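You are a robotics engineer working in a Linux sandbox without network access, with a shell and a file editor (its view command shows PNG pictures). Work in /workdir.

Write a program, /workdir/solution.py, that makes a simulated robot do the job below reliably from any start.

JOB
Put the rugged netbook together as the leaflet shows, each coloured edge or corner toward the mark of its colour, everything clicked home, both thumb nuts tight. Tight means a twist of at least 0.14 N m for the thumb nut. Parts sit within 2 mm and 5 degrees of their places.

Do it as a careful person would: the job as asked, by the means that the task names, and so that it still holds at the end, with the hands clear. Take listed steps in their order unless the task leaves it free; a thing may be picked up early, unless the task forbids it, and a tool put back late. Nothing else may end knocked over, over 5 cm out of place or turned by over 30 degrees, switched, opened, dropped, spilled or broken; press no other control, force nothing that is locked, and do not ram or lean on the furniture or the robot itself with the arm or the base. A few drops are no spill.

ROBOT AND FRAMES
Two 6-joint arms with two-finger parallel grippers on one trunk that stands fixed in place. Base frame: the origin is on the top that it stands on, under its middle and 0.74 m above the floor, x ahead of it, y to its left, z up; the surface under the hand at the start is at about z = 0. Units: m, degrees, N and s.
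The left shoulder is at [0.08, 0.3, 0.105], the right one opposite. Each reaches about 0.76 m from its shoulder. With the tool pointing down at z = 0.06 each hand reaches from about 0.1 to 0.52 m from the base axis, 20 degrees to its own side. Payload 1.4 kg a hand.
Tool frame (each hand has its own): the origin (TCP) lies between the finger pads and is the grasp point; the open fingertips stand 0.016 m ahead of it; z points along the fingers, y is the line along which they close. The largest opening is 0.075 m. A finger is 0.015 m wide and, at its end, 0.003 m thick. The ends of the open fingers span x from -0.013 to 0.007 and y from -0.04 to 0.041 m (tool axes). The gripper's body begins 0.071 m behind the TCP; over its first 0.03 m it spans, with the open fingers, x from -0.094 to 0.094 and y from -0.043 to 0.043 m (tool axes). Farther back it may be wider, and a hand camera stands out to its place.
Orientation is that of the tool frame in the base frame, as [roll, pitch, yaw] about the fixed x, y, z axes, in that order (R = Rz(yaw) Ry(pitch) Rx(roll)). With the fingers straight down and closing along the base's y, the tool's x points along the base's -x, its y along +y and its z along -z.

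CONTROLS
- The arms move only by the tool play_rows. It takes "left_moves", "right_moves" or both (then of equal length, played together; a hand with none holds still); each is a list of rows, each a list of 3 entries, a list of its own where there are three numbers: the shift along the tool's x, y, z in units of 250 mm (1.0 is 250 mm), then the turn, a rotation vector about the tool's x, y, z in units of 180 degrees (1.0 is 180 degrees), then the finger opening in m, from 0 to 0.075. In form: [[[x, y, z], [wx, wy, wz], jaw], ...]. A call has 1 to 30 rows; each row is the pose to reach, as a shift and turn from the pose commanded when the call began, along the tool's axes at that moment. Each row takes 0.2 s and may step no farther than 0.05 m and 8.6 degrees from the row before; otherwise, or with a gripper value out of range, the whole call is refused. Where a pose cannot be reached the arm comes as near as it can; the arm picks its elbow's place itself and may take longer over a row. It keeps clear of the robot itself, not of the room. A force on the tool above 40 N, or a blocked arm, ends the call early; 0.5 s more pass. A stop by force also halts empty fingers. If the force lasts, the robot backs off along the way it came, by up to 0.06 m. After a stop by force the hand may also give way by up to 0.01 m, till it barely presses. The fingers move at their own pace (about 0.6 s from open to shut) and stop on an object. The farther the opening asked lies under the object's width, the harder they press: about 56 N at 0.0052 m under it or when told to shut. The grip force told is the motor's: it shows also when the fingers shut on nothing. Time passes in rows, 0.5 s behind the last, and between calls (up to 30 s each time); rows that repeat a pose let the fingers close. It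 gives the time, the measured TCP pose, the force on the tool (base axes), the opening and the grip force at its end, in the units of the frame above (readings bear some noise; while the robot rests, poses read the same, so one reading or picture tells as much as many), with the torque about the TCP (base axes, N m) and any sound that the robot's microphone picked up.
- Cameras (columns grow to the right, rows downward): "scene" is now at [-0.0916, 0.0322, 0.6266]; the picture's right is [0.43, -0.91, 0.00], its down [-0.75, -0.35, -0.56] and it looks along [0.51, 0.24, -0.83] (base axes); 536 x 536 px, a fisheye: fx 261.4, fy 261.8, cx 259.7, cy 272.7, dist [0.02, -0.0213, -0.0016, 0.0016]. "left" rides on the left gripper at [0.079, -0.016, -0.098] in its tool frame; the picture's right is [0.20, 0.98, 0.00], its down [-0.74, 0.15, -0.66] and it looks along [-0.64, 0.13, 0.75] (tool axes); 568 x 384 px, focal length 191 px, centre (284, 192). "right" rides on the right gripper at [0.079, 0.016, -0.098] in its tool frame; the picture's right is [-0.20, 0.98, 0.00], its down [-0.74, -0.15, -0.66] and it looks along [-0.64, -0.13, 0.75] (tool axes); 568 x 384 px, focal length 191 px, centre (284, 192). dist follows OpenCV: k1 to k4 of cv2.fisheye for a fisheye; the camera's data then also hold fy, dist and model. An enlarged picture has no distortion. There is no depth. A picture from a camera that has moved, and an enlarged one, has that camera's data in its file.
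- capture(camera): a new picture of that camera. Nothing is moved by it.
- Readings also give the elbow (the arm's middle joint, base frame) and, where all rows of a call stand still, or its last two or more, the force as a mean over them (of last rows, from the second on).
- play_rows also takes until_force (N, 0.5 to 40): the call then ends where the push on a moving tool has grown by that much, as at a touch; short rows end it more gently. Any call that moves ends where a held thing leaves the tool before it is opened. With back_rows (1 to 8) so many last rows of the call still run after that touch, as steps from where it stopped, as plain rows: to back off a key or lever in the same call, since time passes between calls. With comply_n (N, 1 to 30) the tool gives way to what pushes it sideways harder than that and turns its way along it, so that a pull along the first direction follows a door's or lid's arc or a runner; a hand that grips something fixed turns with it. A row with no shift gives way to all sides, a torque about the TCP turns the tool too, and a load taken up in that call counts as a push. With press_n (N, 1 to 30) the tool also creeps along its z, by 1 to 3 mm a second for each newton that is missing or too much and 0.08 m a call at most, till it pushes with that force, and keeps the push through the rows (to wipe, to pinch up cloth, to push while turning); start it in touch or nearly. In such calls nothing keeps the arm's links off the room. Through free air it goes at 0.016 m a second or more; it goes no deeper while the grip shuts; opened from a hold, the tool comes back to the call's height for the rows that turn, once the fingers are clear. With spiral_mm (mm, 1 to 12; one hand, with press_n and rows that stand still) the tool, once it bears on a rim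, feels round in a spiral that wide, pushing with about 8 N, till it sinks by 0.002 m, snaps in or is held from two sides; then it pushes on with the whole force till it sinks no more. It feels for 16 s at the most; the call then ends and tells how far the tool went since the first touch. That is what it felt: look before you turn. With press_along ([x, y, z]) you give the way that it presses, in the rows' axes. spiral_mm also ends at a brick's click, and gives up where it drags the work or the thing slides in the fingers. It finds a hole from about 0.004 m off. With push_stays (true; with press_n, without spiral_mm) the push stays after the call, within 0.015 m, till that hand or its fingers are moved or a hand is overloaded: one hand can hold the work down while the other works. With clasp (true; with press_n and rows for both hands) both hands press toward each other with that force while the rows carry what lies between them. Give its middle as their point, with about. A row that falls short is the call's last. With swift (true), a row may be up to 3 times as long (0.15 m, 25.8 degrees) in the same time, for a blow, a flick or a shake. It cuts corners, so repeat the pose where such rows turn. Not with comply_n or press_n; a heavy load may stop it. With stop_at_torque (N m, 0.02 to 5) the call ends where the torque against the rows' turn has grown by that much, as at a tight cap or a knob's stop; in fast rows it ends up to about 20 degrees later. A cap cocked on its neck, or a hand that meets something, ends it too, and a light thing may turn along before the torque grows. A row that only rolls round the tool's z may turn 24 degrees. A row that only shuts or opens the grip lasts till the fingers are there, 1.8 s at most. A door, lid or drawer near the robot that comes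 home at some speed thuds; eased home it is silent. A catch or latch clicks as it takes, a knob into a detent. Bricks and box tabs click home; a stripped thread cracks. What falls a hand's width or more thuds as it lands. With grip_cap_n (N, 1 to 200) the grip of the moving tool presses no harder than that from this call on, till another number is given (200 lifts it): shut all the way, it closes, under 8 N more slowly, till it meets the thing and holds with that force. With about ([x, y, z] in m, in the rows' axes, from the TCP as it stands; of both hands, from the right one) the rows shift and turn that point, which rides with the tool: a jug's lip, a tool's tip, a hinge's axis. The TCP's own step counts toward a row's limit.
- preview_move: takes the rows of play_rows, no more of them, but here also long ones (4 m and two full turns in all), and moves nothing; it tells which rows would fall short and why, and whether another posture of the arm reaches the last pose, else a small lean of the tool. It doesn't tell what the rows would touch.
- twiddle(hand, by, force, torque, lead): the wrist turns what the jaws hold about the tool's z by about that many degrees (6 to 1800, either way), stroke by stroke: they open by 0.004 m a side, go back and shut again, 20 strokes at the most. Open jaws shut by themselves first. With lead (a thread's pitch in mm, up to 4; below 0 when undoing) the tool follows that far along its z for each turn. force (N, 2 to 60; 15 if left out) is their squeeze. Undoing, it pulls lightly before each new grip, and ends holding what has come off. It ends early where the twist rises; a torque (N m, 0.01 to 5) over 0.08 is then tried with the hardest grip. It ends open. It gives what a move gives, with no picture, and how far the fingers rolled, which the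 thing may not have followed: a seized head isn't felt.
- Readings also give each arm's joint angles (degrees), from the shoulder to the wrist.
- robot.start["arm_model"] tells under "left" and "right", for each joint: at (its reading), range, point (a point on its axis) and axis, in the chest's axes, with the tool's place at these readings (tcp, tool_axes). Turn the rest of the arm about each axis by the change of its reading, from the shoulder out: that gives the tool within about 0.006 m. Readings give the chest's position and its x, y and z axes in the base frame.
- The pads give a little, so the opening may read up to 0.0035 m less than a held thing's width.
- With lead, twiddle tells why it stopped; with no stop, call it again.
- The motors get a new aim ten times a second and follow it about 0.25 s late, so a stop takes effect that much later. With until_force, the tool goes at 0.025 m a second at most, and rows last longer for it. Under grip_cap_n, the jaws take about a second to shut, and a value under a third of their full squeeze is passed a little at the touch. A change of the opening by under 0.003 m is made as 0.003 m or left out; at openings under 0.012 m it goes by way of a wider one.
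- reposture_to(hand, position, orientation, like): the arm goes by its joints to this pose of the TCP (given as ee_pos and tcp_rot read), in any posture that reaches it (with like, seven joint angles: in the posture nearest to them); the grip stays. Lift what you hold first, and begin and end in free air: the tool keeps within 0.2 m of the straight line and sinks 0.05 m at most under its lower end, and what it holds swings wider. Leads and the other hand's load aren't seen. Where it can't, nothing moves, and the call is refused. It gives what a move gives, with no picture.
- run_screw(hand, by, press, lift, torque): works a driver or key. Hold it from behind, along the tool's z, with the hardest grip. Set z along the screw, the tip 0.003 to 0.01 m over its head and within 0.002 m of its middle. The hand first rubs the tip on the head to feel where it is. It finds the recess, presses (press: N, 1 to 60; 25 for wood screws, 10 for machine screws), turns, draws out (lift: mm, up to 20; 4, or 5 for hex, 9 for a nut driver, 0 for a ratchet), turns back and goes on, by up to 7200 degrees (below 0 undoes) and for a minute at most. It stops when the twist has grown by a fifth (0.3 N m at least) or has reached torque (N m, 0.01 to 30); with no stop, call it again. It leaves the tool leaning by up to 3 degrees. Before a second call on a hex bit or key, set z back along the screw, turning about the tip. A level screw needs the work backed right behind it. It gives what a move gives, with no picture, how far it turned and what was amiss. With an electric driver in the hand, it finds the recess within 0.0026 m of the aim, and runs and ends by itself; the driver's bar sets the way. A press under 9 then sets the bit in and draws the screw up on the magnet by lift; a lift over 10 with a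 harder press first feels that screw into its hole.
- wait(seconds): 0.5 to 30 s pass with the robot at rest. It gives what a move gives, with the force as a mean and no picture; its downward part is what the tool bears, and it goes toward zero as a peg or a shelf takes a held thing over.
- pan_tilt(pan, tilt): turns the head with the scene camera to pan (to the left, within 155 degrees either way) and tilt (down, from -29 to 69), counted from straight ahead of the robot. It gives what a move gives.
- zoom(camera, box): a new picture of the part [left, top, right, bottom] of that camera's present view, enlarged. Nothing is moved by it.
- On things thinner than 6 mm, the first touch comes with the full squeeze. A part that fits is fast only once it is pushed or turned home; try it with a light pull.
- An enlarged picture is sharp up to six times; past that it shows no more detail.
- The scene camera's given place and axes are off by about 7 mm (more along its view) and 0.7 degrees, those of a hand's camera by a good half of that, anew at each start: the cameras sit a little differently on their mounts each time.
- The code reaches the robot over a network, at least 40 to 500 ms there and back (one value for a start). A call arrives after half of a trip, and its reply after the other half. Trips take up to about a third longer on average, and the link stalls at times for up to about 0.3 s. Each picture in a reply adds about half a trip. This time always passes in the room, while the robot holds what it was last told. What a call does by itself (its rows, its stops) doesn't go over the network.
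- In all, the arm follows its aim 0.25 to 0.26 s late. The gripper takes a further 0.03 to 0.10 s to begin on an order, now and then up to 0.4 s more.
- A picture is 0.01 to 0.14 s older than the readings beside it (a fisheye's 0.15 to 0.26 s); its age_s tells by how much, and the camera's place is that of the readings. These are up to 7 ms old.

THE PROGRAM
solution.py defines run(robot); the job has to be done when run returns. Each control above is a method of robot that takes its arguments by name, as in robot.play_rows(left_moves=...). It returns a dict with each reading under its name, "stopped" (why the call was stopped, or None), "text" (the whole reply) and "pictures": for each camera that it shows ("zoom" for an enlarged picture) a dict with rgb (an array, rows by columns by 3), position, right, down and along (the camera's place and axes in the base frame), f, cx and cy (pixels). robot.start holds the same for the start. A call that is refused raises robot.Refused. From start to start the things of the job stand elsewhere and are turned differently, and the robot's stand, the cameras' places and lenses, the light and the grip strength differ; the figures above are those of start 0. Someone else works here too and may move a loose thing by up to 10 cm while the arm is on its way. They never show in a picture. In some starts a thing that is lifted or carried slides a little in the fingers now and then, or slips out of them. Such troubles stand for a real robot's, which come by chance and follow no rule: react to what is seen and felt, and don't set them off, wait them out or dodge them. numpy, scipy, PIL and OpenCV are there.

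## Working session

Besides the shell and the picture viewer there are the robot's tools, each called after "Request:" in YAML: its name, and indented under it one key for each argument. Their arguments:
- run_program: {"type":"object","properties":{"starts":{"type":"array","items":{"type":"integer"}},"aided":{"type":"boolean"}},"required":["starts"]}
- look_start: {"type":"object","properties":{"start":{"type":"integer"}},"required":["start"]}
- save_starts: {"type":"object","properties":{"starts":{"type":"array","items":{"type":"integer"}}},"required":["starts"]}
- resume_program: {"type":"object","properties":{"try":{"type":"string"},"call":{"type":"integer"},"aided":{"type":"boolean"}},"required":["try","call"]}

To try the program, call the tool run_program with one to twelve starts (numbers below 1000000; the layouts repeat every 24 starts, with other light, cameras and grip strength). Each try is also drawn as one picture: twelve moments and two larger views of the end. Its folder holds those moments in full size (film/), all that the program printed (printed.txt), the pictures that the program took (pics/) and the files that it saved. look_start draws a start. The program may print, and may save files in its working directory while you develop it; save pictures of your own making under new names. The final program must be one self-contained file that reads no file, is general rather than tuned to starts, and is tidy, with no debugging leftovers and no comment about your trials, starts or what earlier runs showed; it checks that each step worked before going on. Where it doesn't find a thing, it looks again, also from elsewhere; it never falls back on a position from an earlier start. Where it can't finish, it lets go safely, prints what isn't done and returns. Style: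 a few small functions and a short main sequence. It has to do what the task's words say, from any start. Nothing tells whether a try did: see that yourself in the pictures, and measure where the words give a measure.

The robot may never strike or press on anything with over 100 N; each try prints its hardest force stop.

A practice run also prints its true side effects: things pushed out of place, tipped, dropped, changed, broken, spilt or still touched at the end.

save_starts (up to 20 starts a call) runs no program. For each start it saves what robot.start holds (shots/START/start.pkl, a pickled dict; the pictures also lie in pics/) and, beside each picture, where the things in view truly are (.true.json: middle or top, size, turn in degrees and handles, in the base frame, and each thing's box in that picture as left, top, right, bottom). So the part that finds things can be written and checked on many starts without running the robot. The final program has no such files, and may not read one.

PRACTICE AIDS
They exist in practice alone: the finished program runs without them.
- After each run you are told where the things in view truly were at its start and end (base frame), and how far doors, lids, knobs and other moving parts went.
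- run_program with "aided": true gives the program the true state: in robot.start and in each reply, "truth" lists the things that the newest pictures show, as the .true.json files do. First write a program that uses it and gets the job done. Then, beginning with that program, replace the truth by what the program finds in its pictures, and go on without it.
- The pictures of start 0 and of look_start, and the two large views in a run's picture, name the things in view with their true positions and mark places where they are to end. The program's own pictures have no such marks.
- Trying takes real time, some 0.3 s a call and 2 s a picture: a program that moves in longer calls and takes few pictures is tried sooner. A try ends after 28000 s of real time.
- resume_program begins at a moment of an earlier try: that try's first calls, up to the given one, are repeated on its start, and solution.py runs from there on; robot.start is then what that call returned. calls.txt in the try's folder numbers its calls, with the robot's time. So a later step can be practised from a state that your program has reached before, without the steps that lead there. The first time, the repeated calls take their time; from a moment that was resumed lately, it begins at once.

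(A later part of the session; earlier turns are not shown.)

```bash
cd /workdir/dev && sed -n 250,480p work.py
```

```text
# ---------------------------------------------------------------- setting parts into the netbook

FIRM = (10, 15, 20, 25, 30, 35)

# The battery goes into its tight bay one end first, bears on the wall there and lets the other end down. These are its
# shifts (mm) and tilts (degrees) from where it would lie level with the rim, each with the push that it is given (N).
TIPPING = [(pose(np.array(shift) * MM, turn([0, np.radians(tilt), 0])), np.array(push)) for *shift, tilt, push in [
    (-5, 2.5, 7, 4, (0, 0, 0)), (-5, 2.5, -2, 4, (0, 0, 0)), (1, 2.5, -2, 3.5, (2, 0, 0)), (1, 2.5, -5, 1.5, (3, 0, 0)),
    (1, 2.5, -9, 0, (3, 0, 0)), (0, 0, -10, 0, (0, -1.5, 0))]]


def wiggle(arm):
    """Shakes the wrist a little, to help a part that rests on the edge of its guides to slide in."""
    ways = np.array([[1, 0, 1], [0, 1, -1], [-1, 0, 1], [0, -1, -1], [0.5, 0, 0.5], [0, 0.5, 0], [0, 0, 0]])
    arm.send([arm.command + np.r_[0, 0, 0, way * (arm.play[3:] + 0.02)] for way in ways for _ in range(2)], rests=1)


def enter(arm, level, depth):
    """Lowers the held part into its guides, which begin so far above the hand's level at their bottom."""
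    def above():
        return arm.hand()[2, 3] - level

    descend(arm, level + max(depth - 4 * MM, -0.5 * MM))
    log('touch', above() * 1e3, 'depth', depth * 1e3)
    if above() > max(depth - 2 * MM, 2.5 * MM):
        wiggle(arm)
        log('wiggled', above() * 1e3)
    if 2 * MM < above() < depth - 1.5 * MM:
        arm.rise(-above() - 2 * MM, rests=3)
        log('sunk', above() * 1e3)
    if above() > 1.5 * MM:
        arm.press(6)
        log('eased', above() * 1e3)
    if 3 * MM < above() < depth - 5 * MM:
        arm.press(*FIRM[:2])
        log('forced', above() * 1e3)


def stop_for(job, arm, goal):
    """The pose above the goal in which the held part stops, on its catch or as the fingers can't go lower."""
    for height in np.arange(KINDS[arm.held.kind].proud, 20, 0.5) * MM:
        if finger_gap(flat(z=height) @ goal @ arm.grasp, arm.width + 1.2 * MM, job.things(arm.held)) > 0:
            break
    return flat(z=height) @ goal


def aim_at(job, arm, place, tolerance):
    """Brings the held part over this place, looking again after each correction."""
    for look in range(4):
        sight_load(job, arm, 1.5 if look else 5)
        if settle(arm, place @ arm.grasp, 0.008, tolerance, KINDS[arm.held.kind].lever) < 2.5 * MM and look:
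            return


def insert(job, seat, hold):
    """Carries the held part to its seat and sets it in, trying again till it clicks or is seen within its guides."""
    arm, goal, kind, allowance = hold.arm, hold.hand @ inv(hold.grasp), KINDS[seat.kind], np.eye(4)
    entry = flat(z=job.netbook[2, 3] + seat.entry - goal[2, 3]) @ goal
    (first, _), *later = [(entry @ step, push) for step, push in TIPPING] if seat.kind == 'battery' else [(entry, 0)]
    arm.travel(arm.reach(flat(z=0.02) @ first @ arm.grasp))
    for attempt in range(3 if later else 6):
        aim_at(job, arm, allowance @ first, (1.5 if later else 0.6) * MM)
        stop = stop_for(job, arm, goal)
        depth = entry[2, 3] - stop[2, 3]
        if depth < -4.5 * MM:
            raise Mishap(f'the {seat.kind} is held too low')
        for place, push in later:
            arm.bear(arm.angles, goal[:3, :3] @ push)
            arm.follow(arm.line(place @ arm.grasp))
            log('tipped', between(entry, arm.hand() @ inv(arm.grasp)) * U, arm.reply.get(arm.side + '_mean force'))
            arm.bear(arm.angles)
        enter(arm, (stop @ arm.grasp)[2, 3], depth)
        if job.clicked():
            return
        sight_load(job, arm, 1.5)
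        aside, above, tilt = misfit(seat.kind, stop, arm.held.place)
        log('SEATED', attempt, aside * 1e3, above * 1e3, depth * 1e3)
        if seat.kind == 'foot' and aside < 3 * MM:
            arm.press(*FIRM[:2])
        limit = min(depth - max(2 - attempt / 3, 1) * MM, (3.5 + attempt / 3) * MM)
        limit = {'battery': (4.5 + attempt) * MM, 'foot': 2.2 * MM}.get(seat.kind, limit)
        inside = aside < 2.5 * MM and above < limit and tilt * kind.lever < 4
        resting = aside < (1.2 + attempt / 4) * MM and above < max(depth, 0) + 1.5 * MM
        if job.clicked() or inside or resting and (seat.entry < 7 * MM or depth < 2 * MM):
            return
        # A part that rests on its guides is at a known height, so what the camera says beyond that is its error of depth.
        sight = arm.held.place[:3, 3] - (arm.hand() @ arm.mount)[:3, 3]
        error = np.clip(arm.held.place[2, 3] - entry[2, 3] + 0.5 * MM, -3 * MM, 3 * MM)
        allowance = flat(*sight[:2] / sight[2] * error * (attempt % 3 < 2 and not later))
        log('allowance', allowance[:2, 3] * 1e3)
        arm.rise_to(arm.hand()[2, 3] + max(depth - above, 0) + 0.012)
    raise Mishap(f"the {seat.kind} doesn't go into its seat")


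def set_in(job, seat, hold):
    """Sets the held part into its seat and lets go."""
    part = hold.arm.held
    for arm in job.arms:
        arm.clicked = False
    insert(job, seat, hold)
    release(job, hold.arm)
    part.place, part.seated = flat(z=KINDS[seat.kind].proud * MM) @ hold.hand @ inv(hold.grasp), True


def hover(job, arm, part, hand):
    """Brings this arm's open hand to a pose over the part in the netbook, and measures where the part lies."""
    far = arm is not job.at_work or arm.hand()[2, 3] > 0.15 or np.abs(arm.reach(hand) - arm.angles).max() > 0.3
    if far:
        job.use(arm).jaw, arm.drift = 0.04, np.eye(4)
        arm.travel(arm.reach(hand))
    inspect(job, arm, part, 5 if far else 2)


def push(arm, hand, rise, forces):
    """Presses with the shut fingertips where they would be in this pose, coming from that far above it."""
    arm.rise_to(hand[2, 3] + rise + 3 * MM)
    arm.grip(0.0)
    settle(arm, hand, rise, 1.5 * MM, 0)
    arm.swing(hand[2, 3] - 2 * MM)
    before = arm.hand()[2, 3] - hand[2, 3]  #D
    arm.press(*forces)
    log('PUSHED', before * 1e3, between(hand, arm.hand()) * U, arm.clicked)
    arm.rise(0.012)
    arm.jaw = 0.04
    arm.rise(0.012, rests=3)


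def pushing_hold(job, part, goal, used):
    """A strong posture with room for the shut fingertips on the middle of the seated part, unlike those used before."""
    def strain(hold):
        angles = hold.arm.solve(hold.hand)
        way = np.abs(angles - hold.arm.angles).max() if hold.arm is job.at_work else 2
        alike = sum(np.abs(hold.hand - other.hand).max() < 0.4 for other in used)
        return hold.strain + way + 3 * alike + max(35 - hold.arm.strength(angles), 0) / 2 * bool(KINDS[part.kind].proud)

    top = 1 - part.shape.cast(UP, np.array([[0, 0, -1], [5 * MM, 0, -1]]))[0].min()
    return min((hold for yaw in range(0, 180, 15) for hold in holds(
        job.arms, 'fingertips', goal @ flat(z=top, yaw=yaw), job.things(part), 0)), key=strain)


def secure(job, seat, part):
    """Pushes on the middle of the part till it has clicked or, if it has no catch, is seen to lie flat in its seat."""
    kind, goal, used = KINDS[seat.kind], job.netbook @ seat.place, []
    for pushes in range(5):
        if job.clicked():
            return
        hold = pushing_hold(job, part, goal, used)
        log('push', hold.arm.side, hold.strain, hold.arm.strength(hold.arm.solve(hold.hand)), yaw_of(inv(goal) @ hold.hand))
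        hover(job, hold.arm, part, flat(z=kind.proud * MM + 0.022) @ hold.hand)
        aside, above, tilt = misfit(seat.kind, goal, part.place)
        square = aside < 2.2 * MM and above < (kind.proud + 2.2) * MM and tilt < np.radians(3)
        log('CHECK', seat.kind, aside * 1e3, above * 1e3, np.degrees(tilt), square)
        if square and not kind.proud and (pushes or above < MM):
            return
        if aside > 3.5 * MM or tilt * kind.lever > 4 + kind.proud or pushes > 1 + 2 * square:
            break
        firm = bool(kind.proud and (square or pushes))
        push(hold.arm, hold.hand, max(above, 0) + 0.008, FIRM if firm else FIRM[:1])
        used += [hold] * firm
    part.seated = False
    raise Mishap(f"the {seat.kind} doesn't lie in its seat")


# ---------------------------------------------------------------- the thumb nuts

TIGHT = 0.26  # N m as read, of which the joints' friction makes up about 0.07


def stroke_for(job, place):
    """The arm that can turn a nut at this place the farthest, and the hand's poses for that clockwise stroke."""
    hands, runs = np.array([place @ flat(z=3 * MM, yaw=-yaw) @ flat(-2 * MM) for yaw in range(0, 720, 7)]), []
    for arm in job.arms:
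        angles = arm.solve(hands)
        clear = np.minimum(arm.room(hands), arm.room(flat(z=0.015) @ hands)) > 4
        clear[clear] = [arm.space(arm.balls(posture)) > 5 * MM for posture in angles[clear]]
        runs += [(arm, hands[first:last]) for first, last in np.flatnonzero(np.diff(np.r_[0, clear, 0])).reshape(-1, 2)]
    return max(runs, key=lambda run: len(run[1]))


def turn_nut(arm, hands, squeeze):
    """Gives a nut one stroke, piece by piece; returns whether the wrist felt it tight.

    The fingers slide on a tight nut, so their squeeze limits the twist.
    """
    postures = arm.solve(hands)
    now = np.abs(postures[:, 5] - arm.angles[5]).argmin()
    arm.follow([*arm.solve(flat(z=2 * MM) @ hands[now::-1]), postures[0]], ease=True)
    arm.trim(hands[0, 2, 3])
    arm.grip(0.0, grip_cap_n=squeeze, rests=4)
    for piece in np.array_split(postures[1:], len(hands) // 4):
        if not 0.016 < arm.width < 0.022:
            raise Mishap("the fingers aren't round the nut")
        arm.follow(piece, rests=1)
        twist = arm.reply[arm.side + '_torque'][2]
        log('TW', twist, arm.width * 1e3, arm.reply[arm.side + '_grip_force'], (arm.hand() - hands[0])[2, 3] * 1e3)
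        if twist > TIGHT:
            break
    arm.grip(0.04, grip_cap_n=200)
    return twist > TIGHT


def tighten(job, seat, part):
    """Turns the nut down until it has been felt to be tight in two strokes, and is seen to be down."""
    goal, felt = job.netbook @ seat.place, 0
    arm, hands = stroke_for(job, goal)
    log('STROKE', arm.side, 7 * (len(hands) - 1))
    hover(job, arm, part, flat(z=0.022) @ hands[0])
    for squeeze in (36, 36, 36, 42, 48, 56):
        aside, height, _ = misfit('nut', goal, part.place)
        log('NUT', felt, aside * 1e3, height * 1e3)
        if aside > 3 * MM:
            part.seated = False
            raise Mishap("the nut isn't on its stud")
        if felt > 1 and height < 2 * MM:
            return
        arm.jaw, felt = 0.04, min(felt, 1)
        try:
            for _ in range(230 // len(hands)):
                felt += felt < 2 and turn_nut(arm, hands, squeeze)
        except Mishap as trouble:
            print(trouble)
            log('MISHAP nut', trouble)
            arm.grip(0.04, grip_cap_n=200)
        part.place = goal @ flat(z=0 if felt else max(height - 3.5 * MM, 0))
        arm.rise_to(goal[2, 3] + 0.024)
        inspect(job, arm, part, 4)
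    raise Mishap("the nut doesn't get tight")
```

```bash
cd /workdir/dev && cat main.py && cat ed.py && cat build.py
```

```text
from work import *


# ---------------------------------------------------------------- planning the next move

def free_spots(job, part):
    """Places on the blue mat with room for the part, the most comfortable first."""
    things, found = [*job.furniture, (HULL, job.netbook), *job.things(part)[1:], (PINK_MAT, job.mat)], []
    outline, turns = part.shape.edges[::12, :3] * [1, 1, 0] + 2 * MM * UP, KINDS[part.kind].turns
    for x, y, yaw in product(np.arange(0.12, 0.5, 0.03), np.arange(-0.45, 0.6, 0.03), range(0, 360 // turns, 45)):
        spot, reaches = flat(x, y, 0, yaw), np.hypot(x - 0.06, y - np.array([0.3, -0.3]))
        if ball_gap(np.c_[apply(spot, outline), np.zeros(len(outline))], things) > 0.025:
            found.append((np.abs(reaches - 0.3).min() + 0.5 * np.abs(reaches - 0.3).max(), spot))
    return [spot for _, spot in sorted(found, key=lambda pair: pair[0])]


def easiest(moves):
    return min(filter(None, moves), key=lambda move: move.strain, default=None)


def relay(job, part, starts, ends, spots, hops):
    """The easiest move to a spot on the bench from which the part can go on to one of the ends in so many hops."""
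    def holds_at(spot, partners=None):
        return holds(job.arms, part.kind, spot, job.things(part), 8 * MM, partners=partners)

    if hops > 1:
        last = islice((spot for spot in spots if paired(ends, holds_at(spot, ends))), 0, 30, 10)
        return easiest(relay(job, part, starts, {hold.key: hold for hold in holds_at(spot)}, spots, hops - 1) for spot in last)
    moves = (first._replace(strain=max(first.strain, second.strain) + 4) for spot in spots
             if (first := paired(starts, holds_at(spot, starts))) and (second := paired(ends, holds_at(spot, ends))))
    return easiest(islice(moves, 10))


def rated(job, found):
    """The holds by arm and grasp, with more strain for those that are like one that has gone wrong at the same place."""
    def distrust(hold, other):
        apart, same_grip = between(hold.hand, other.hand), abs(hold.grasp[:3, 1] @ other.grasp[:3, 1]) > 0.7
        near = hold.arm is other.arm and np.linalg.norm(apart[:3]) < 0.06
        return near * (1.5 + 2 * same_grip + 3 * (np.linalg.norm(apart[3:]) < 0.4))

    return {hold.key: hold._replace(strain=hold.strain + sum(distrust(hold, other) for other in job.tried)) for hold in found}


def best_move(job, seat, part, leeway):
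    """The easiest move for this part, straight to the seat or by way of the bench; or None."""
    things, (spare, lift) = job.things(part), (3 * MM, 2.3 * MM) if job.in_netbook(part) else (8 * MM, 0)
    starts = rated(job, holds(job.arms, seat.kind, part.place, things, spare / 2 if leeway else spare, lift, leeway))
    ends = rated(job, holds(job.arms, seat.kind, job.netbook @ seat.place, things, 3 * MM, (KINDS[seat.kind].proud + 2.3) * MM))
    move = paired(starts, sorted((ends[key] for key in ends if key in starts), key=lambda end: end.strain + starts[end.key].strain))
    log('direct', seat.kind, len(starts), len(ends), move and move.strain)
    if (not move or move.strain > 10) and paired(starts, starts.values()):
        spots = free_spots(job, part)
        move = easiest([move, relay(job, part, starts, ends, spots, 1)]) or relay(job, part, starts, ends, spots, 2)
    return move


def choose(job, seat):
    """The part to take for the seat and its move, which may end at a spot on the bench."""
    parts = [part for part in job.loose if part.kind == seat.kind]
    parts = [part for part in parts if job.in_netbook(part)] or parts
    for leeway in (0, 8 * MM, 22 * MM):
        if options := [(part, move) for part in parts if (move := best_move(job, seat, part, leeway))]:
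            return min(options, key=lambda option: option[1].strain)
    job.lose(parts[0])
    raise Mishap(f"no way is found to bring the {seat.kind} to its seat")


def bring(job, seat):
    """Moves a part one step toward the seat: into it, or to a spot on the bench."""
    part, (_, start, end) = choose(job, seat)
    log('=====', seat.kind, start.arm.side, start.width * 1e3, 'strain', start.strain, end.strain, 'lean', np.degrees(np.arccos(min(1, end.hand[2, 2]))))
    job.tried.append(start)
    part.seated = np.linalg.norm(between(job.netbook @ seat.place, part.place)[:2]) < 4 * MM  # unless it can be taken
    if pick(job, part, start):
        part.place, part.seated = end.hand @ inv(end.grasp), False
        if job.in_netbook(part):
            job.tried[-1] = end
            return set_in(job, seat, end)
        lay_down(job, end.arm, part.place @ end.arm.grasp)
    job.tried.pop()


def look_near(job, kind, target, radius, hunches=()):
    """Looks down on a spot with the nearer hand's camera, and takes note of a part that lies there."""
    for arm in sorted(job.arms, key=lambda arm: np.linalg.norm(arm.base[:3, 3] - target)):
        arm.jaw, arm.drift = WIDE, np.eye(4)
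        if job.lacking(kind) > 0 and (angles := outlook(arm, target)) is not None:
            job.use(arm).travel(angles)
            with suppress(Mishap):
                register(job, arm, arm.look(), 6)
            view = arm.look([target], radius + np.abs(SHAPES[kind].corners).max())
            rating, part = rummage(job, view, kind, target, radius, hunches)
            log('RUMMAGED', kind, rating, part.place[:3, 3] * 1e3, yaw_of(part.place), part.place[:3, 2])
            log('TRUE', kind, part.place)
            show('rummage', view, [(part.shape, inv(view.place) @ part.place)])
            if rating > 1.03:
                job.loose.append(part)


def look_from_afar(job, kind, target):
    """Looks round a spot with the scene camera; a hand's camera then finds out how far off a part seen there lies."""
    job.use(None)
    view = head_look_at(job, target, 80)
    rating, part = rummage(job, view, kind, target, 0.12)
    log('RUMMAGED afar', kind, rating, part.place[:3, 3] * 1e3, yaw_of(part.place))
    show('afar', view, [(part.shape, inv(view.place) @ part.place)])
    if rating > 1:
        sight = unit(view.place[:3, 3] - part.place[:3, 3])
        look_near(job, kind, part.place[:3, 3], 0.03, [pose(sight * k * MM) @ part.place for k in range(-24, 41, 8)])


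def look_for(job, kind):
    """Looks for a lacking part: where it was last seen, over the bench and in the netbook."""
    if job.last_seen is not None:
        look_from_afar(job, kind, job.last_seen)
        look_near(job, kind, job.last_seen, 0.07)
    if job.lacking(kind) > 0:
        job.use(None)
        find_parts(job, [head_look(job, *tile) for tile in TILES])
    for x in (-0.08, 0.08) if job.last_seen is not None else ():
        look_near(job, kind, apply(job.netbook, [x, 0.02, 0]), 0.1)
    sweep(job)
    if not any(part.kind == kind for part in job.loose):
        raise Mishap(f'no {kind} is seen')


def fill(job, seat):
    """Puts a part into the seat and makes it fast."""
    for _ in range(8):
        for part in [part for part in job.loose if part.seated]:
            (tighten if seat.kind == 'nut' else secure)(job, seat, part)
            return job.finish(seat, part)
        if job.lacking(seat.kind) > 0:
            look_for(job, seat.kind)
        bring(job, seat)
    raise Mishap(f"the {seat.kind} gets no nearer to its seat")


def put_back(job, arm):
    """Lays the held part on its pedestal if it came from one, else on a free spot within easy reach."""
    part, hold = arm.held, arm.hold
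    perched = 8 * MM < (hold.hand @ inv(hold.grasp))[2, 3] < 0.02 and KINDS[part.kind].perch > 8
    arm.drift = np.eye(4)
    ends = [end for spot in ([] if perched else free_spots(job, part)[:200])
            for end in holds([arm], part.kind, spot, job.things(part), 8 * MM, partners={hold.key: hold})]
    end = min(ends, key=lambda end: round(end.strain), default=None)
    lay_down(job, arm, end.hand @ inv(end.grasp) @ arm.grasp if end else hold.hand)


def let_go(job):
    """Puts back what a hand still holds, frees the fingers and parks the arms."""
    for arm in job.arms:
        if part := arm.held:
            part.place = arm.hand() @ inv(arm.grasp)
            arm.rise(0.02, rests=5)
        if part and arm.width > 4 * MM:
            put_back(job, arm)
        elif part:
            arm.held = None
            job.lose(part)
        elif arm.hand()[2, 3] < CRUISE:
            arm.grip(arm.width + 0.008, grip_cap_n=200)
            arm.rise(0.03)
    job.use(None)


def recover(job):
    """Clears the hands after a mishap, and looks whether the netbook has been moved."""
    let_go(job)
    before = job.netbook
    with suppress(Mishap):
        find_netbook(job, 0.12)
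    log('netbook', between(before, job.netbook) * U)
    if np.abs(between(before, job.netbook) * [1, 1, 1, 0, 0, 0.15]).max() < 5 * MM:
        job.netbook = before


def persist(job, tries, step, *arguments):
    """Runs a step, clearing up and beginning anew each time that it goes wrong; returns whether it worked."""
    for attempt in range(tries):
        try:
            if attempt:
                recover(job)
            step(job, *arguments)
            return True
        except Exception as trouble:
            print(trouble)
            log('MISHAP', trouble if isinstance(trouble, Mishap) else __import__('traceback').format_exc())
    return False


def prepare(job):
    """Calibrates the cameras and the arms, and finds the netbook, the furniture and the parts."""
    for arm in job.arms:
        find_fingers(arm)
    job.use(None)
    job.netbook = flat(0.29, 0.12, BOARD_HEIGHT, -90)
    find_netbook(job, 0.16)
    view, seen = head_sighting(job, 0.03, range(-4, 5, 2))
    views = [head_look(job, *tile) for tile in TILES]
    find_furniture(job, views)
    calibrate(job)
    job.head = inv(view.told) @ job.netbook @ inv(seen)
    log('head', between(np.eye(4), job.head) * U)
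    for tile in views:
        tile.place = tile.told @ job.head
    find_furniture(job, views)
    find_parts(job, views)
    log('views', views)
    sweep(job)
    log('PREPARED', [(kind, job.lacking(kind)) for kind in SHAPES if job.lacking(kind)])


def run(robot):
    job = Job(robot)
    if persist(job, 3, prepare):
        while job.todo and persist(job, 10, fill, job.todo[0]):
            pass
    persist(job, 3, let_go)
    log('END', len(job.todo))
    print('Not fitted: ' + ', '.join(seat.kind for seat in job.todo) if job.todo else 'The netbook is put together.')
def sub(path, old, new):
    path='/workdir/dev/'+path; s=open(path).read()
    assert s.count(old)==1,(path,old[:70],s.count(old))
    open(path,'w').write(s.replace(old,new))
def span(path, first, nxt, new):
    path='/workdir/dev/'+path; s=open(path).read(); a=s.index(first); b=s.index(nxt,a+1) if nxt else len(s)
    open(path,'w').write(s[:a]+new+s[b:])
"""Joins the development modules into one file: build.py final|logged OUT."""
import re,sys,ast
mode,out=sys.argv[1:3]
HEAD='''"""Puts the rugged netbook together.

Every thing on the bench is modelled from convex blocks and located by fitting its edges to the pictures. The arms are
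calibrated against the netbook. Then each part is taken, measured between the fingers, set into its seat, made fast
and checked, in the leaflet's order; a step that goes wrong is cleared up and begun anew.
"""
'''
text=''
for name in 'vis shapes arm plan survey work main'.split():
    s=open(f'/workdir/dev/{name}.py').read()
    if name=='vis': s=s.replace('from scipy.spatial','from scipy.optimize import least_squares\nfrom scipy.spatial')
    else: s=re.sub(r'^from .* import .*\n','',s,flags=re.M)
    text+=s.strip('\n')+'\n\n\n'
if mode=='final':
    text=''.join(l for l in text.splitlines(True) if not re.match(r'\s*(log|show)\(',l) and not l.rstrip().endswith('#D'))
    assert not re.search(r'\b(show\(|(?<!np\.)log\(|U\b)',text)
else:
    text+='''import sys; sys.path.insert(0,'/workdir/dev')
import devlog,shapes
from devlog import log,show,U
devlog.S['on']=True; shapes.SHAPES=SHAPES
def run(robot):
    job=Job(robot)
    if persist(job,3,prepare):
        while job.todo:
            if not persist(job,8,fill,job.todo[0]):
                log('GAVEUP',job.todo[0].kind); print('GAVEUP',job.todo[0].kind); persist(job,1,let_go)
                job.todo=job.todo[1:]; job.loose=[p for p in job.loose if not job.in_netbook(p)]; job.tried,job.last_seen=[],None
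    persist(job,3,let_go); log('END')
'''
text=HEAD+text.rstrip('\n')+'\n'
tree=ast.parse(text); open(out,'w').write(text)
print(len(text.splitlines()),'lines; longest',max(map(len,text.splitlines())))
for f in ast.walk(tree):
    if isinstance(f,ast.FunctionDef):
        st={n.id for n in ast.walk(f) if isinstance(n,ast.Name) and isinstance(n.ctx,ast.Store)}|{a.arg for a in f.args.args}
        ld={n.id for n in ast.walk(f) if isinstance(n,ast.Name) and isinstance(n.ctx,ast.Load)}
        if mode=='final' and st-ld-{'_','self'}: print('unused in',f.name,st-ld-{'_','self'})
        if mode=='final' and len(re.findall(r'\b'+f.name+r'\b',text))<2 and f.name not in('run',): print('never called',f.name)
```

```bash
cd /workdir/dev && cat survey.py && cat t_19c.py t_19b.py t_19.py t_choose.py | head -120
```

```text
from scipy.optimize import least_squares
from plan import *


# ---------------------------------------------------------------- the state of the job

class Part:
    def __init__(self, kind, place):
        self.kind, self.shape, self.weight = kind, SHAPES[kind], KINDS[kind].weight
        self.place, self.seated = place, False


class Job:
    """The arms, the furniture, the netbook with what is in it so far, and the parts that are still loose."""

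    def __init__(self, robot):
        self.robot, self.furniture, self.head = robot, [(STANDS, np.eye(4))], np.eye(4)
        self.arms = [Arm(robot, side, self.furniture) for side in ('left', 'right')]
        self.netbook, self.built, self.mat, self.at_work = None, NETBOOK, None, None
        self.loose, self.todo, self.tried, self.last_seen = [], SEATS[:], [], None

    def things(self, but=None):
        """All that lies on the bench, as (shape, pose) pairs."""
        return [(self.built, self.netbook), *[(p.shape, p.place) for p in self.loose if p is not but]]

    def screens(self, but=None):
        """All that hides the mats, except the parts of one kind."""
        return [*self.furniture, (HULL, self.netbook), *[(p.shape, p.place) for p in self.loose if p.kind != but]]

    def clicked(self):
        return any(arm.clicked for arm in self.arms)

    def in_netbook(self, part):
        return HULL.gaps(apply(inv(self.netbook), part.place[None, :3, 3]) * [1, 1, 0])[0] < 0

    def on_mat(self, place):
        return PINK_MAT.gaps(apply(inv(self.mat), place[None, :3, 3] * [1, 1, 0]))[0] < MM

    def lacking(self, kind):
        return sum(seat.kind == kind for seat in self.todo) - sum(part.kind == kind for part in self.loose)

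    def use(self, arm):
        """Clears the way for this arm; for None, both arms are parked."""
        for other in self.arms:
            if other is not arm:
                other.park()
        self.at_work = arm
        return arm

    def lose(self, part):
        self.loose.remove(part)
        self.last_seen = part.place[:3, 3] * [1, 1, 0] + 0.02 * UP

    def finish(self, seat, part):
        blocks = [(apply(seat.place, lower), apply(seat.place, upper), *rest) for lower, upper, *rest in part.shape.blocks]
        self.built = Shape(self.built.blocks + blocks, 2 * MM)
        self.loose.remove(part)
        log('DONE', seat.kind, len(self.todo) - 1)
        self.todo, self.tried, self.last_seen = [other for other in self.todo if other is not seat], [], None


def seen_from(view, things):
    return [*view.blind, *[(shape, inv(view.place) @ place) for shape, place in things]]


# ---------------------------------------------------------------- calibration

def find_fingers(arm):
    """Finds where the camera sits relative to the fingertips, unless an earlier picture has shown that clearly."""
    if arm.clarity < 0.93:
        view, guess = arm.look([arm.hand()[:3, 3] + 0.012 * UP], 0.04), inv(arm.told_mount)
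        for shift in product((-8 * MM, -3 * MM, 3 * MM, 8 * MM), repeat=3):
            tips, share, _ = fit(view, fingers(arm.width), guess, spread(5, 0.4), [], (6, 4, 3, 2, 1, 0.6), guess @ pose(shift))
            if share > arm.clarity:
                arm.mount, arm.clarity = inv(tips), share
        log('FINGERS', arm.clarity, arm.mount[:3, 3] * 1e3)


def viewpoints(arm, netbook, count):
    """Varied postures from which the camera overlooks the netbook."""
    found = []
    for x, y, yaw, lean in product(np.arange(0.18, 0.39, 0.04), np.arange(-0.24, 0.25, 0.04), range(-180, 180, 30), (0, -15)):
        hand = flat(x, netbook[1, 3] + y, 0.08, yaw) @ pose(rotation=turn([0, np.radians(lean), 0]))
        seen, angles = apply(inv(hand @ arm.mount), netbook[:3, 3]), arm.solve(hand)
        if (arm.room(hand) > 3 and seen[2] > 0.85 * np.linalg.norm(seen) and arm.inward * hand[1, 3] < 0.1
                and arm.space(arm.balls(angles)) > 0.02):
            found.append((seen[2], angles))
    nearest = min(distance for distance, _ in found)
    found = np.array([angles for distance, angles in found if distance < nearest + 0.1])
    chosen = [found[np.abs(found - arm.ready).max(1).argmin()]]
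    while len(chosen) < count:
        gaps = np.linalg.norm((found[:, None] - chosen) * [1, 1.5, 1.5, 2, 2, 0.6], axis=2).min(1)
        chosen.append(found[gaps.argmax()])
    return sorted(chosen, key=lambda angles: angles[5])


def sight_netbook(job, view, radius, yaws):
    """Finds the netbook in a view whose place is known only roughly: its pose there, share and covariance."""
    for drop in (0, 0.012, -0.012):
        _, guess = search(view, job.built, inv(view.place) @ job.netbook @ flat(z=drop), radius, yaws, view.blind)
        found = fit(view, job.built, guess, spread(10, 3), view.blind, (10, 8, 6, 4, 2, 1, 1))
        if found[1] > 0.75:
            break
    log('sight', found[1])
    return found


def calibrate(job):
    """Looks at the netbook from several postures, and fits the joints' errors and the netbook's place to that."""
    sightings, rough = [], job.netbook
    for arm in job.arms:
        for angles in viewpoints(job.use(arm), rough, 4):
            arm.travel(angles)
            find_fingers(arm)
            found = sight_netbook(job, arm.look(), 0.05, range(-9, 10, 3))
            sightings += [(arm, arm.angles, *found)] * bool(found[1] > 0.65)
        if sum(sighting[0] is arm for sighting in sightings) < 2:
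            raise Mishap(f"the {arm.side} camera doesn't see the netbook")

    def adopt(values):
        for arm, errors in zip(job.arms, values[3:].reshape(2, 2, 6)):
            arm.offsets, arm.gains = errors[0] * np.radians(1.5), 1 + errors[1] * 0.012
        job.netbook = rough @ flat(*values[:2] * 0.012, 0, values[2])

    def misses(values):
        adopt(values)
        return np.concatenate([values, *[
            np.linalg.solve(np.linalg.cholesky(covariance + np.diag(spread(0.4, 0.12) ** 2)),
                            between(seen, inv(arm.hand(angles) @ arm.mount) @ job.netbook))
            for arm, angles, seen, _, covariance in sightings]])

    adopt(least_squares(misses, np.zeros(27), loss='soft_l1', f_scale=2, max_nfev=25).x)
    log('N', job.netbook[:3, 3] * 1e3, yaw_of(job.netbook), between(rough, job.netbook) * U)


# ---------------------------------------------------------------- surveying the bench

TILES = [(-53, 48), (-16, 42), (23, 43), (59, 48), (27, 69), (-25, 69)]


def head_look(job, pan, tilt, half=90):
    """An enlarged picture of the middle of the scene camera's view."""
    job.robot.pan_tilt(pan=float(pan), tilt=float(tilt))
    job.robot.wait(seconds=0.5)
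    x, y = (job.robot.start['pictures']['scene'][key] for key in ('cx', 'cy'))
    view = View(*job.robot.zoom(camera='scene', box=[x - half, y - half, x + half, y + half])['pictures'].values())
    view.place, view.blind = view.told @ job.head, []
    return view


def head_look_at(job, point, half):
    x, y, z = point - [-0.08, 0, 0.63]
    return head_look(job, np.degrees(np.arctan2(y, x)), min(np.degrees(np.arctan2(-z, np.hypot(x, y))), 69), half)


def head_sighting(job, radius, yaws):
    """Aims the scene camera at the netbook; returns the view and the netbook's pose in it."""
    view = head_look_at(job, job.netbook[:3, 3], 60 + 300 * radius)
    seen, share, _ = sight_netbook(job, view, radius, yaws)
    if share < 0.5:
        raise Mishap("the netbook isn't seen")
    return view, seen


def find_netbook(job, radius):
    view, seen = head_sighting(job, radius, range(-32, 33, 4))
    found = view.place @ seen
    job.netbook = flat(*found[:2, 3], BOARD_HEIGHT, yaw_of(found))


def patches(grid, mask, rows, columns):
    """The grid's points in each sizeable patch that is left when the mask is opened by such a rectangle."""
    opened = cv2.morphologyEx(mask.astype(np.uint8), cv2.MORPH_OPEN, np.ones((rows, columns)), borderValue=0)
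    labels = cv2.connectedComponents(opened)[1]
    found = [grid[labels == k] for k, size in enumerate(np.bincount(labels.ravel())) if k and size > 600]
    if not found:
        raise Mishap("the bench isn't made out")
    return found


def find_furniture(job, views):
    """Finds the bench's edges with what stands beyond them, the leaflet and the pink mat."""
    grid = plane_grid(flat(0.42, 0.05), (0.46, 0.82), 4 * MM, 0)
    rgb, nearness = np.zeros(grid.shape, np.float32), np.zeros(grid.shape[:2])
    for view in views:
        points = apply(inv(view.place), grid)
        central = unit(points)[..., 2] * view.holds(view.pixels(points))
        better = central > nearness
        rgb[better], nearness[better] = view.colours(view.pixels(points))[better], central[better]
    found = cv2.medianBlur(balanced(rgb, nearness > 0), 5)
    blue, pink = near_hue(found, BLUE, 0.17) & (nearness > 0), near_hue(found, PINK, 0.14)
    bench = np.concatenate(patches(grid, blue, 5, 5))
    (_, right, _), (far, left, _) = np.percentile(bench, [0.05, 99.95], axis=0) / MM
    rest = ~blue & (grid[..., 0] < far * MM) & (grid[..., 1] > right * MM) & (grid[..., 1] < left * MM)
    sheet = max(patches(grid, rest, 81, 21), key=lambda points: points[:, 0].max())
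    edge = sheet[sheet[:, 0] < sheet[:, 0].min() + 0.03]
    (x, y), _, yaw = cv2.minAreaRect(max(patches(grid, pink, 3, 3), key=len)[:, :2].astype(np.float32))
    job.mat = flat(x, y, 0, (yaw + 45) % 90 - 45)
    room = Shape([slab(*sides, -2, top, UNKNOWN, False) for *sides, top in [
        (-200, 1000, -1000, right - 20, 900), (far + 15, 1000, -1000, 1000, 900), (-200, 1000, left + 60, 1000, 300),
        (-200, 1000, -1000, right, 3), (far, 1000, -1000, 1000, 3), (-200, 1000, left, 1000, 3), (-400, -60, -1000, 1000, 3)]])
    job.furniture[1:] = [(room, np.eye(4)), (LEAFLET, flat(sheet[:, 0].min(), edge[:, 1].mean()))]
    log('furniture', far, left, right, job.furniture[2][1][:2, 3] * 1e3, job.mat[:2, 3] * 1e3, yaw_of(job.mat))


def blots(view, hidden):
    """The middle, length and breadth of each patch on the bench that differs from the mats."""
    grid = plane_grid(inv(view.place) @ flat(0.36, 0.07), (0.42, 0.72), 2 * MM, 6 * MM)
    found, *_ = rectify(view, grid, seen_from(view, hidden))
    mask = cv2.morphologyEx((np.linalg.norm(found, axis=2) > 0.22).astype(np.uint8), cv2.MORPH_CLOSE, np.ones((2, 2)))
    for outline in cv2.findContours(mask, cv2.RETR_EXTERNAL, cv2.CHAIN_APPROX_SIMPLE)[0]:
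        (column, row), sides, _ = cv2.minAreaRect(outline)
        middle = flat(0.36, 0.07) @ flat(*(np.array([column, row]) - np.array(grid.shape[1::-1]) // 2) * 2 * MM)
        sharp = np.linalg.norm((middle - view.place)[:3, 3]) / view.f < 1.8 * MM
        if cv2.contourArea(outline) > 15 and min(sides) > 3 and sharp:
            yield middle, np.sort(sides) * 2 * MM


def identify(job, view, kind, middle, radius, hidden):
    """Fits a part of this kind near the middle of a blot; returns it with a rating, which is 0 where it doesn't fit."""
    shape, others, (turns, _, perch, *_) = SHAPES[kind], seen_from(view, hidden), KINDS[kind]
    on_mat = job.on_mat(middle)
    guess = inv(view.place) @ middle @ flat(z=perch * MM if on_mat else 0)
    radius += np.linalg.norm(shape.corners.min(0)[:2] + shape.corners.max(0)[:2]) / 2
    _, guess = search(view, shape, guess, radius, range(0, 360 // turns if turns < 3 else 1, 10), others)
    place, share, _ = fit(view, shape, guess, spread((5, 5, 0.1), (0.1, 0.1, 5)), others, (6, 4, 3, 2))
    alike, _ = search(view, shape, place, 2 * MM, [0], others)
    log('cand', kind, float(alike), share, (view.place @ place)[:2, 3] * 1e3, yaw_of(view.place @ place))
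    rating = alike + share / 2 - 0.2 * (perch == 0 if on_mat else perch > 5)
    return rating * (alike > 0.6 and share > 0.45), Part(kind, view.place @ place)


def find_parts(job, views):
    """Adds the lacking parts that the views show on the bench: first those that lie free, then those that don't."""
    for free in (True, False):
        hidden, found = job.screens(), []
        wanted = {kind: np.sort(np.ptp(SHAPES[kind].corners, axis=0)[:2]) for kind in SHAPES if job.lacking(kind) > 0}
        for view in views if wanted else []:
            for middle, sides in blots(view, hidden):
                nearness = [unit(apply(inv(other.place), middle[:3, 3]))[2] for other in (view, *views)]
                for kind, size in wanted.items():
                    fitting = (sides > 0.7 * size).all() and (sides < 1.1 * size + 0.018).all()
                    if fitting and nearness[0] > max(nearness) - 0.02 if free else (sides > 0.4 * size).all():
                        found.append(identify(job, view, kind, middle, abs(sides[1] - size[1]) / 2 + 0.012, hidden))
        for rating, part in sorted(found, key=lambda pair: -pair[0]):
            taken = any(ball_gap(np.r_[part.place[:3, 3], 0.02 if other.kind == part.kind else 0.008][None],
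                                 [(other.shape, other.place)]) < 0 for other in job.loose)
            if rating > 1.08 and job.lacking(part.kind) > 0 and not taken:
                job.loose.append(part)
                log('found', part.kind, rating, part.place[:3, 3] * 1e3, yaw_of(part.place))


def outlook(arm, target):
    """The posture that gives the hand's camera the best sight of a point on the bench, or None."""
    hands = [arm.base @ flat(yaw=bearing) @ flat(distance, 0, 0.11, twist) @ pose(rotation=turn([0, np.radians(lean), 0]))
             for bearing, distance, twist, lean in product(range(-84, 85, 12), (0.22, 0.29, 0.36), range(-90, 91, 30),
                                                           (0, -15, -30))]
    seen = np.array([apply(inv(hand @ arm.mount), target) for hand in hands])
    for k in np.argsort(np.linalg.norm(unit(seen) - [0, -0.3, 0.95], axis=1) + 2 * np.abs(seen[:, 2] - 0.25))[:300]:
        angles, eye = arm.solve(hands[k]), (hands[k] @ arm.mount)[:3, 3]
        sight = np.c_[np.linspace(eye, target + 0.01 * UP, 30), np.zeros(30)]
        if arm.room(hands[k]) > 3 and arm.space(np.r_[arm.balls(angles), sight]) > 5 * MM:
            if arm.route(arm.ready, angles)[0] > 5 * MM:
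                return angles


def sweep(job):
    """Goes over the bench with the hands' cameras while parts are lacking, beginning where the head sees least."""
    targets = [(0.14, 0.56), *apply(job.furniture[2][1], [[0.1, 0.28, 0], [0.1, -0.28, 0]])[:, :2], (0.14, -0.4),
               (0.4, 0.56), (0.22, 0.36), (0.46, 0.25), (0.46, 0), (0.5, -0.3), (0.28, -0.18), (0.14, 0.05)]
    for x, y in targets:
        if any(job.lacking(kind) > 0 for kind in SHAPES):
            arm, target = job.arms[int(y < 0)], np.array([x, y, 0])
            arm.jaw, arm.drift = WIDE, np.eye(4)
            if (angles := outlook(arm, target)) is not None:
                job.use(arm).travel(angles)
                view = arm.look([target], 0.18)
                find_parts(job, [view])
                log('sweep', x, y, [kind for kind in SHAPES if job.lacking(kind)])
                show('sweep', view, seen_from(view, job.things()[1:]))
from off import *
job,V=offjob('030_start19')
part=[p for p in job.loose if p.kind=='nut'][1]; job.loose=[part]; G=grasps('nut')
for leeway in (0,.008):
  for h in holds(job.arms[1:],'nut',part.place,job.things(part),.008,0,leeway):
    a=h.arm.solve(h.hand); g,way=h.arm.route(h.arm.ready,a); gaps=[h.arm.space(h.arm.balls(w)) for w in way]
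    print(leeway,'%.1f'%h.strain,G[2][h.key[1]],np.degrees(a).round(),'route %.0f'%(g*1e3),'worst at',int(np.argmin(gaps)),len(way),np.degrees(way[np.argmin(gaps)]).round(),(h.arm.hand(way[np.argmin(gaps)])[:3,3]*1e3).round())
from off import *
job,V=offjob('030_start19')
part=[p for p in job.loose if p.kind=='nut'][1]; print(part.place[:3,3]); job.loose=[part]
G=grasps('nut')
for arm in job.arms:
    print(arm.side,np.degrees(arm.chain.limits).round(0).tolist())
    hands=np.array([part.place@flat(yaw=15*k)@G[0][:19] for k in range(24)])
    A=arm.solve(hands); R=arm.chain.room(A); R2=arm.room(hands); rows=[]
    for k,n in np.argwhere(R>-12):
        if np.isnan(A[k,n]).any(): continue
        b=arm.balls(A[k,n],loaded=False)[:-2]
        mast=ball_gap(b,[(MAST_ROOM,np.eye(4))]); st=ball_gap(b,[(STANDS,np.eye(4))]); ob=ball_gap(b,[(BASE_ROOM,flat(*arm.base[:2,3]*[1,-1]))])
        cam=np.linalg.norm(apply(hands[k,n],[-.082,0,.117])[:2]-arm.base[:2,3])
        rows.append((min(R[k,n]*2,mast*1e3,st*1e3,ob*1e3,(cam-.1)*1e3,(b[:,2]-b[:,3]).min()*1e3),15*k,G[2][n],R[k,n],mast*1e3,st*1e3,ob*1e3,cam*1e3,(b[:,2]-b[:,3]).min()*1e3,*np.degrees(A[k,n])))
    print('worst yaw lean room mast stands otherbase cam clear | angles'); print(np.array(sorted(rows,reverse=True)[:14]).round(0).astype(int))
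from off import *
import main
job,V=offjob('030_start19')
for seat in SEATS[:2]: job.finish(seat,next(p for p in job.loose if p.kind==seat.kind))
seat=SEATS[2]; part=next(p for p in job.loose if p.kind=='heat sink')
things=job.things(part)
ends=rated(job,holds(job.arms,seat.kind,job.netbook@seat.place,things,3*MM,2.3*MM))
G=grasps('heat sink')
def d(h): n=h.key[1]; return '%s w%.0f x%.0f side%.0f lean%d sk%.0f s%.1f'%(h.arm.side[0],h.width*1e3,h.grasp[0,3]*1e3,yaw_of(h.grasp),G[2][n],np.degrees(G[3][n]),h.strain)
print(job.netbook[:3,3]); print([d(h) for h in sorted(ends.values(),key=lambda h:h.strain)[:14]]); print([d(h) for h in sorted(ends.values(),key=lambda h:h.strain) if h.arm.side=='right'][:6])
spots=free_spots(job,part); print(len(spots)); print([(int(s[0,3]*1e3),int(s[1,3]*1e3),int(yaw_of(s))) for s in spots][:200:4])
ok=[(s,m) for s in spots if (m:=paired(ends,holds(job.arms,'heat sink',s,things,8*MM,partners=ends)))]
print(len(ok)); 
for s,m in ok[:: max(1,len(ok)//40)]: print(int(s[0,3]*1e3),int(s[1,3]*1e3),int(yaw_of(s)),'%.1f'%m.strain,d(m.end), 'right can:',any(True for h in holds(job.arms[1:],'heat sink',s,things,8*MM)))
from off import *
import sys
for run in sys.argv[1:]:
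    job,V=offjob(run); t=time.time(); line=[]
    for seat in SEATS:
        s=seat.kind[:4]+':'; t1=time.time()
        try:
            if job.lacking(seat.kind)>0 and not any(p.kind==seat.kind for p in job.loose): raise Mishap('lack')
            for hop in range(4):
                part,(_,a,b)=choose(job,seat); part.place=b.hand@inv(b.grasp)
                s+=f'{a.arm.side[0]}{a.strain:.0f}+{b.strain:.0f}'
                if job.in_netbook(part): break
                s+='>'
            if seat.kind=='nut': arm,hands=stroke_for(job,job.netbook@seat.place); s+='/%d'%(7*len(hands))
            else:
                h=pushing_hold(job,part,job.netbook@seat.place,[])
                if KINDS[seat.kind].proud: s+='/%s%.0f'%(h.arm.side[0],h.arm.strength(h.arm.solve(h.hand)))
        except Mishap as e:
            s+='LACK' if 'lack' in str(e) else 'NONE'; part=next((p for p in job.loose if p.kind==seat.kind),None)
            if part is None: part=Part(seat.kind,np.eye(4)); job.loose.append(part)
        line.append(s+("(%.0fs)"%(time.time()-t1) if time.time()-t1>15 else "")); job.finish(seat,part); os.environ.get("V") and print(line[-1],flush=True)
    print(run,' '.join(line),'%.0fs'%(time.time()-t),flush=True)
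```

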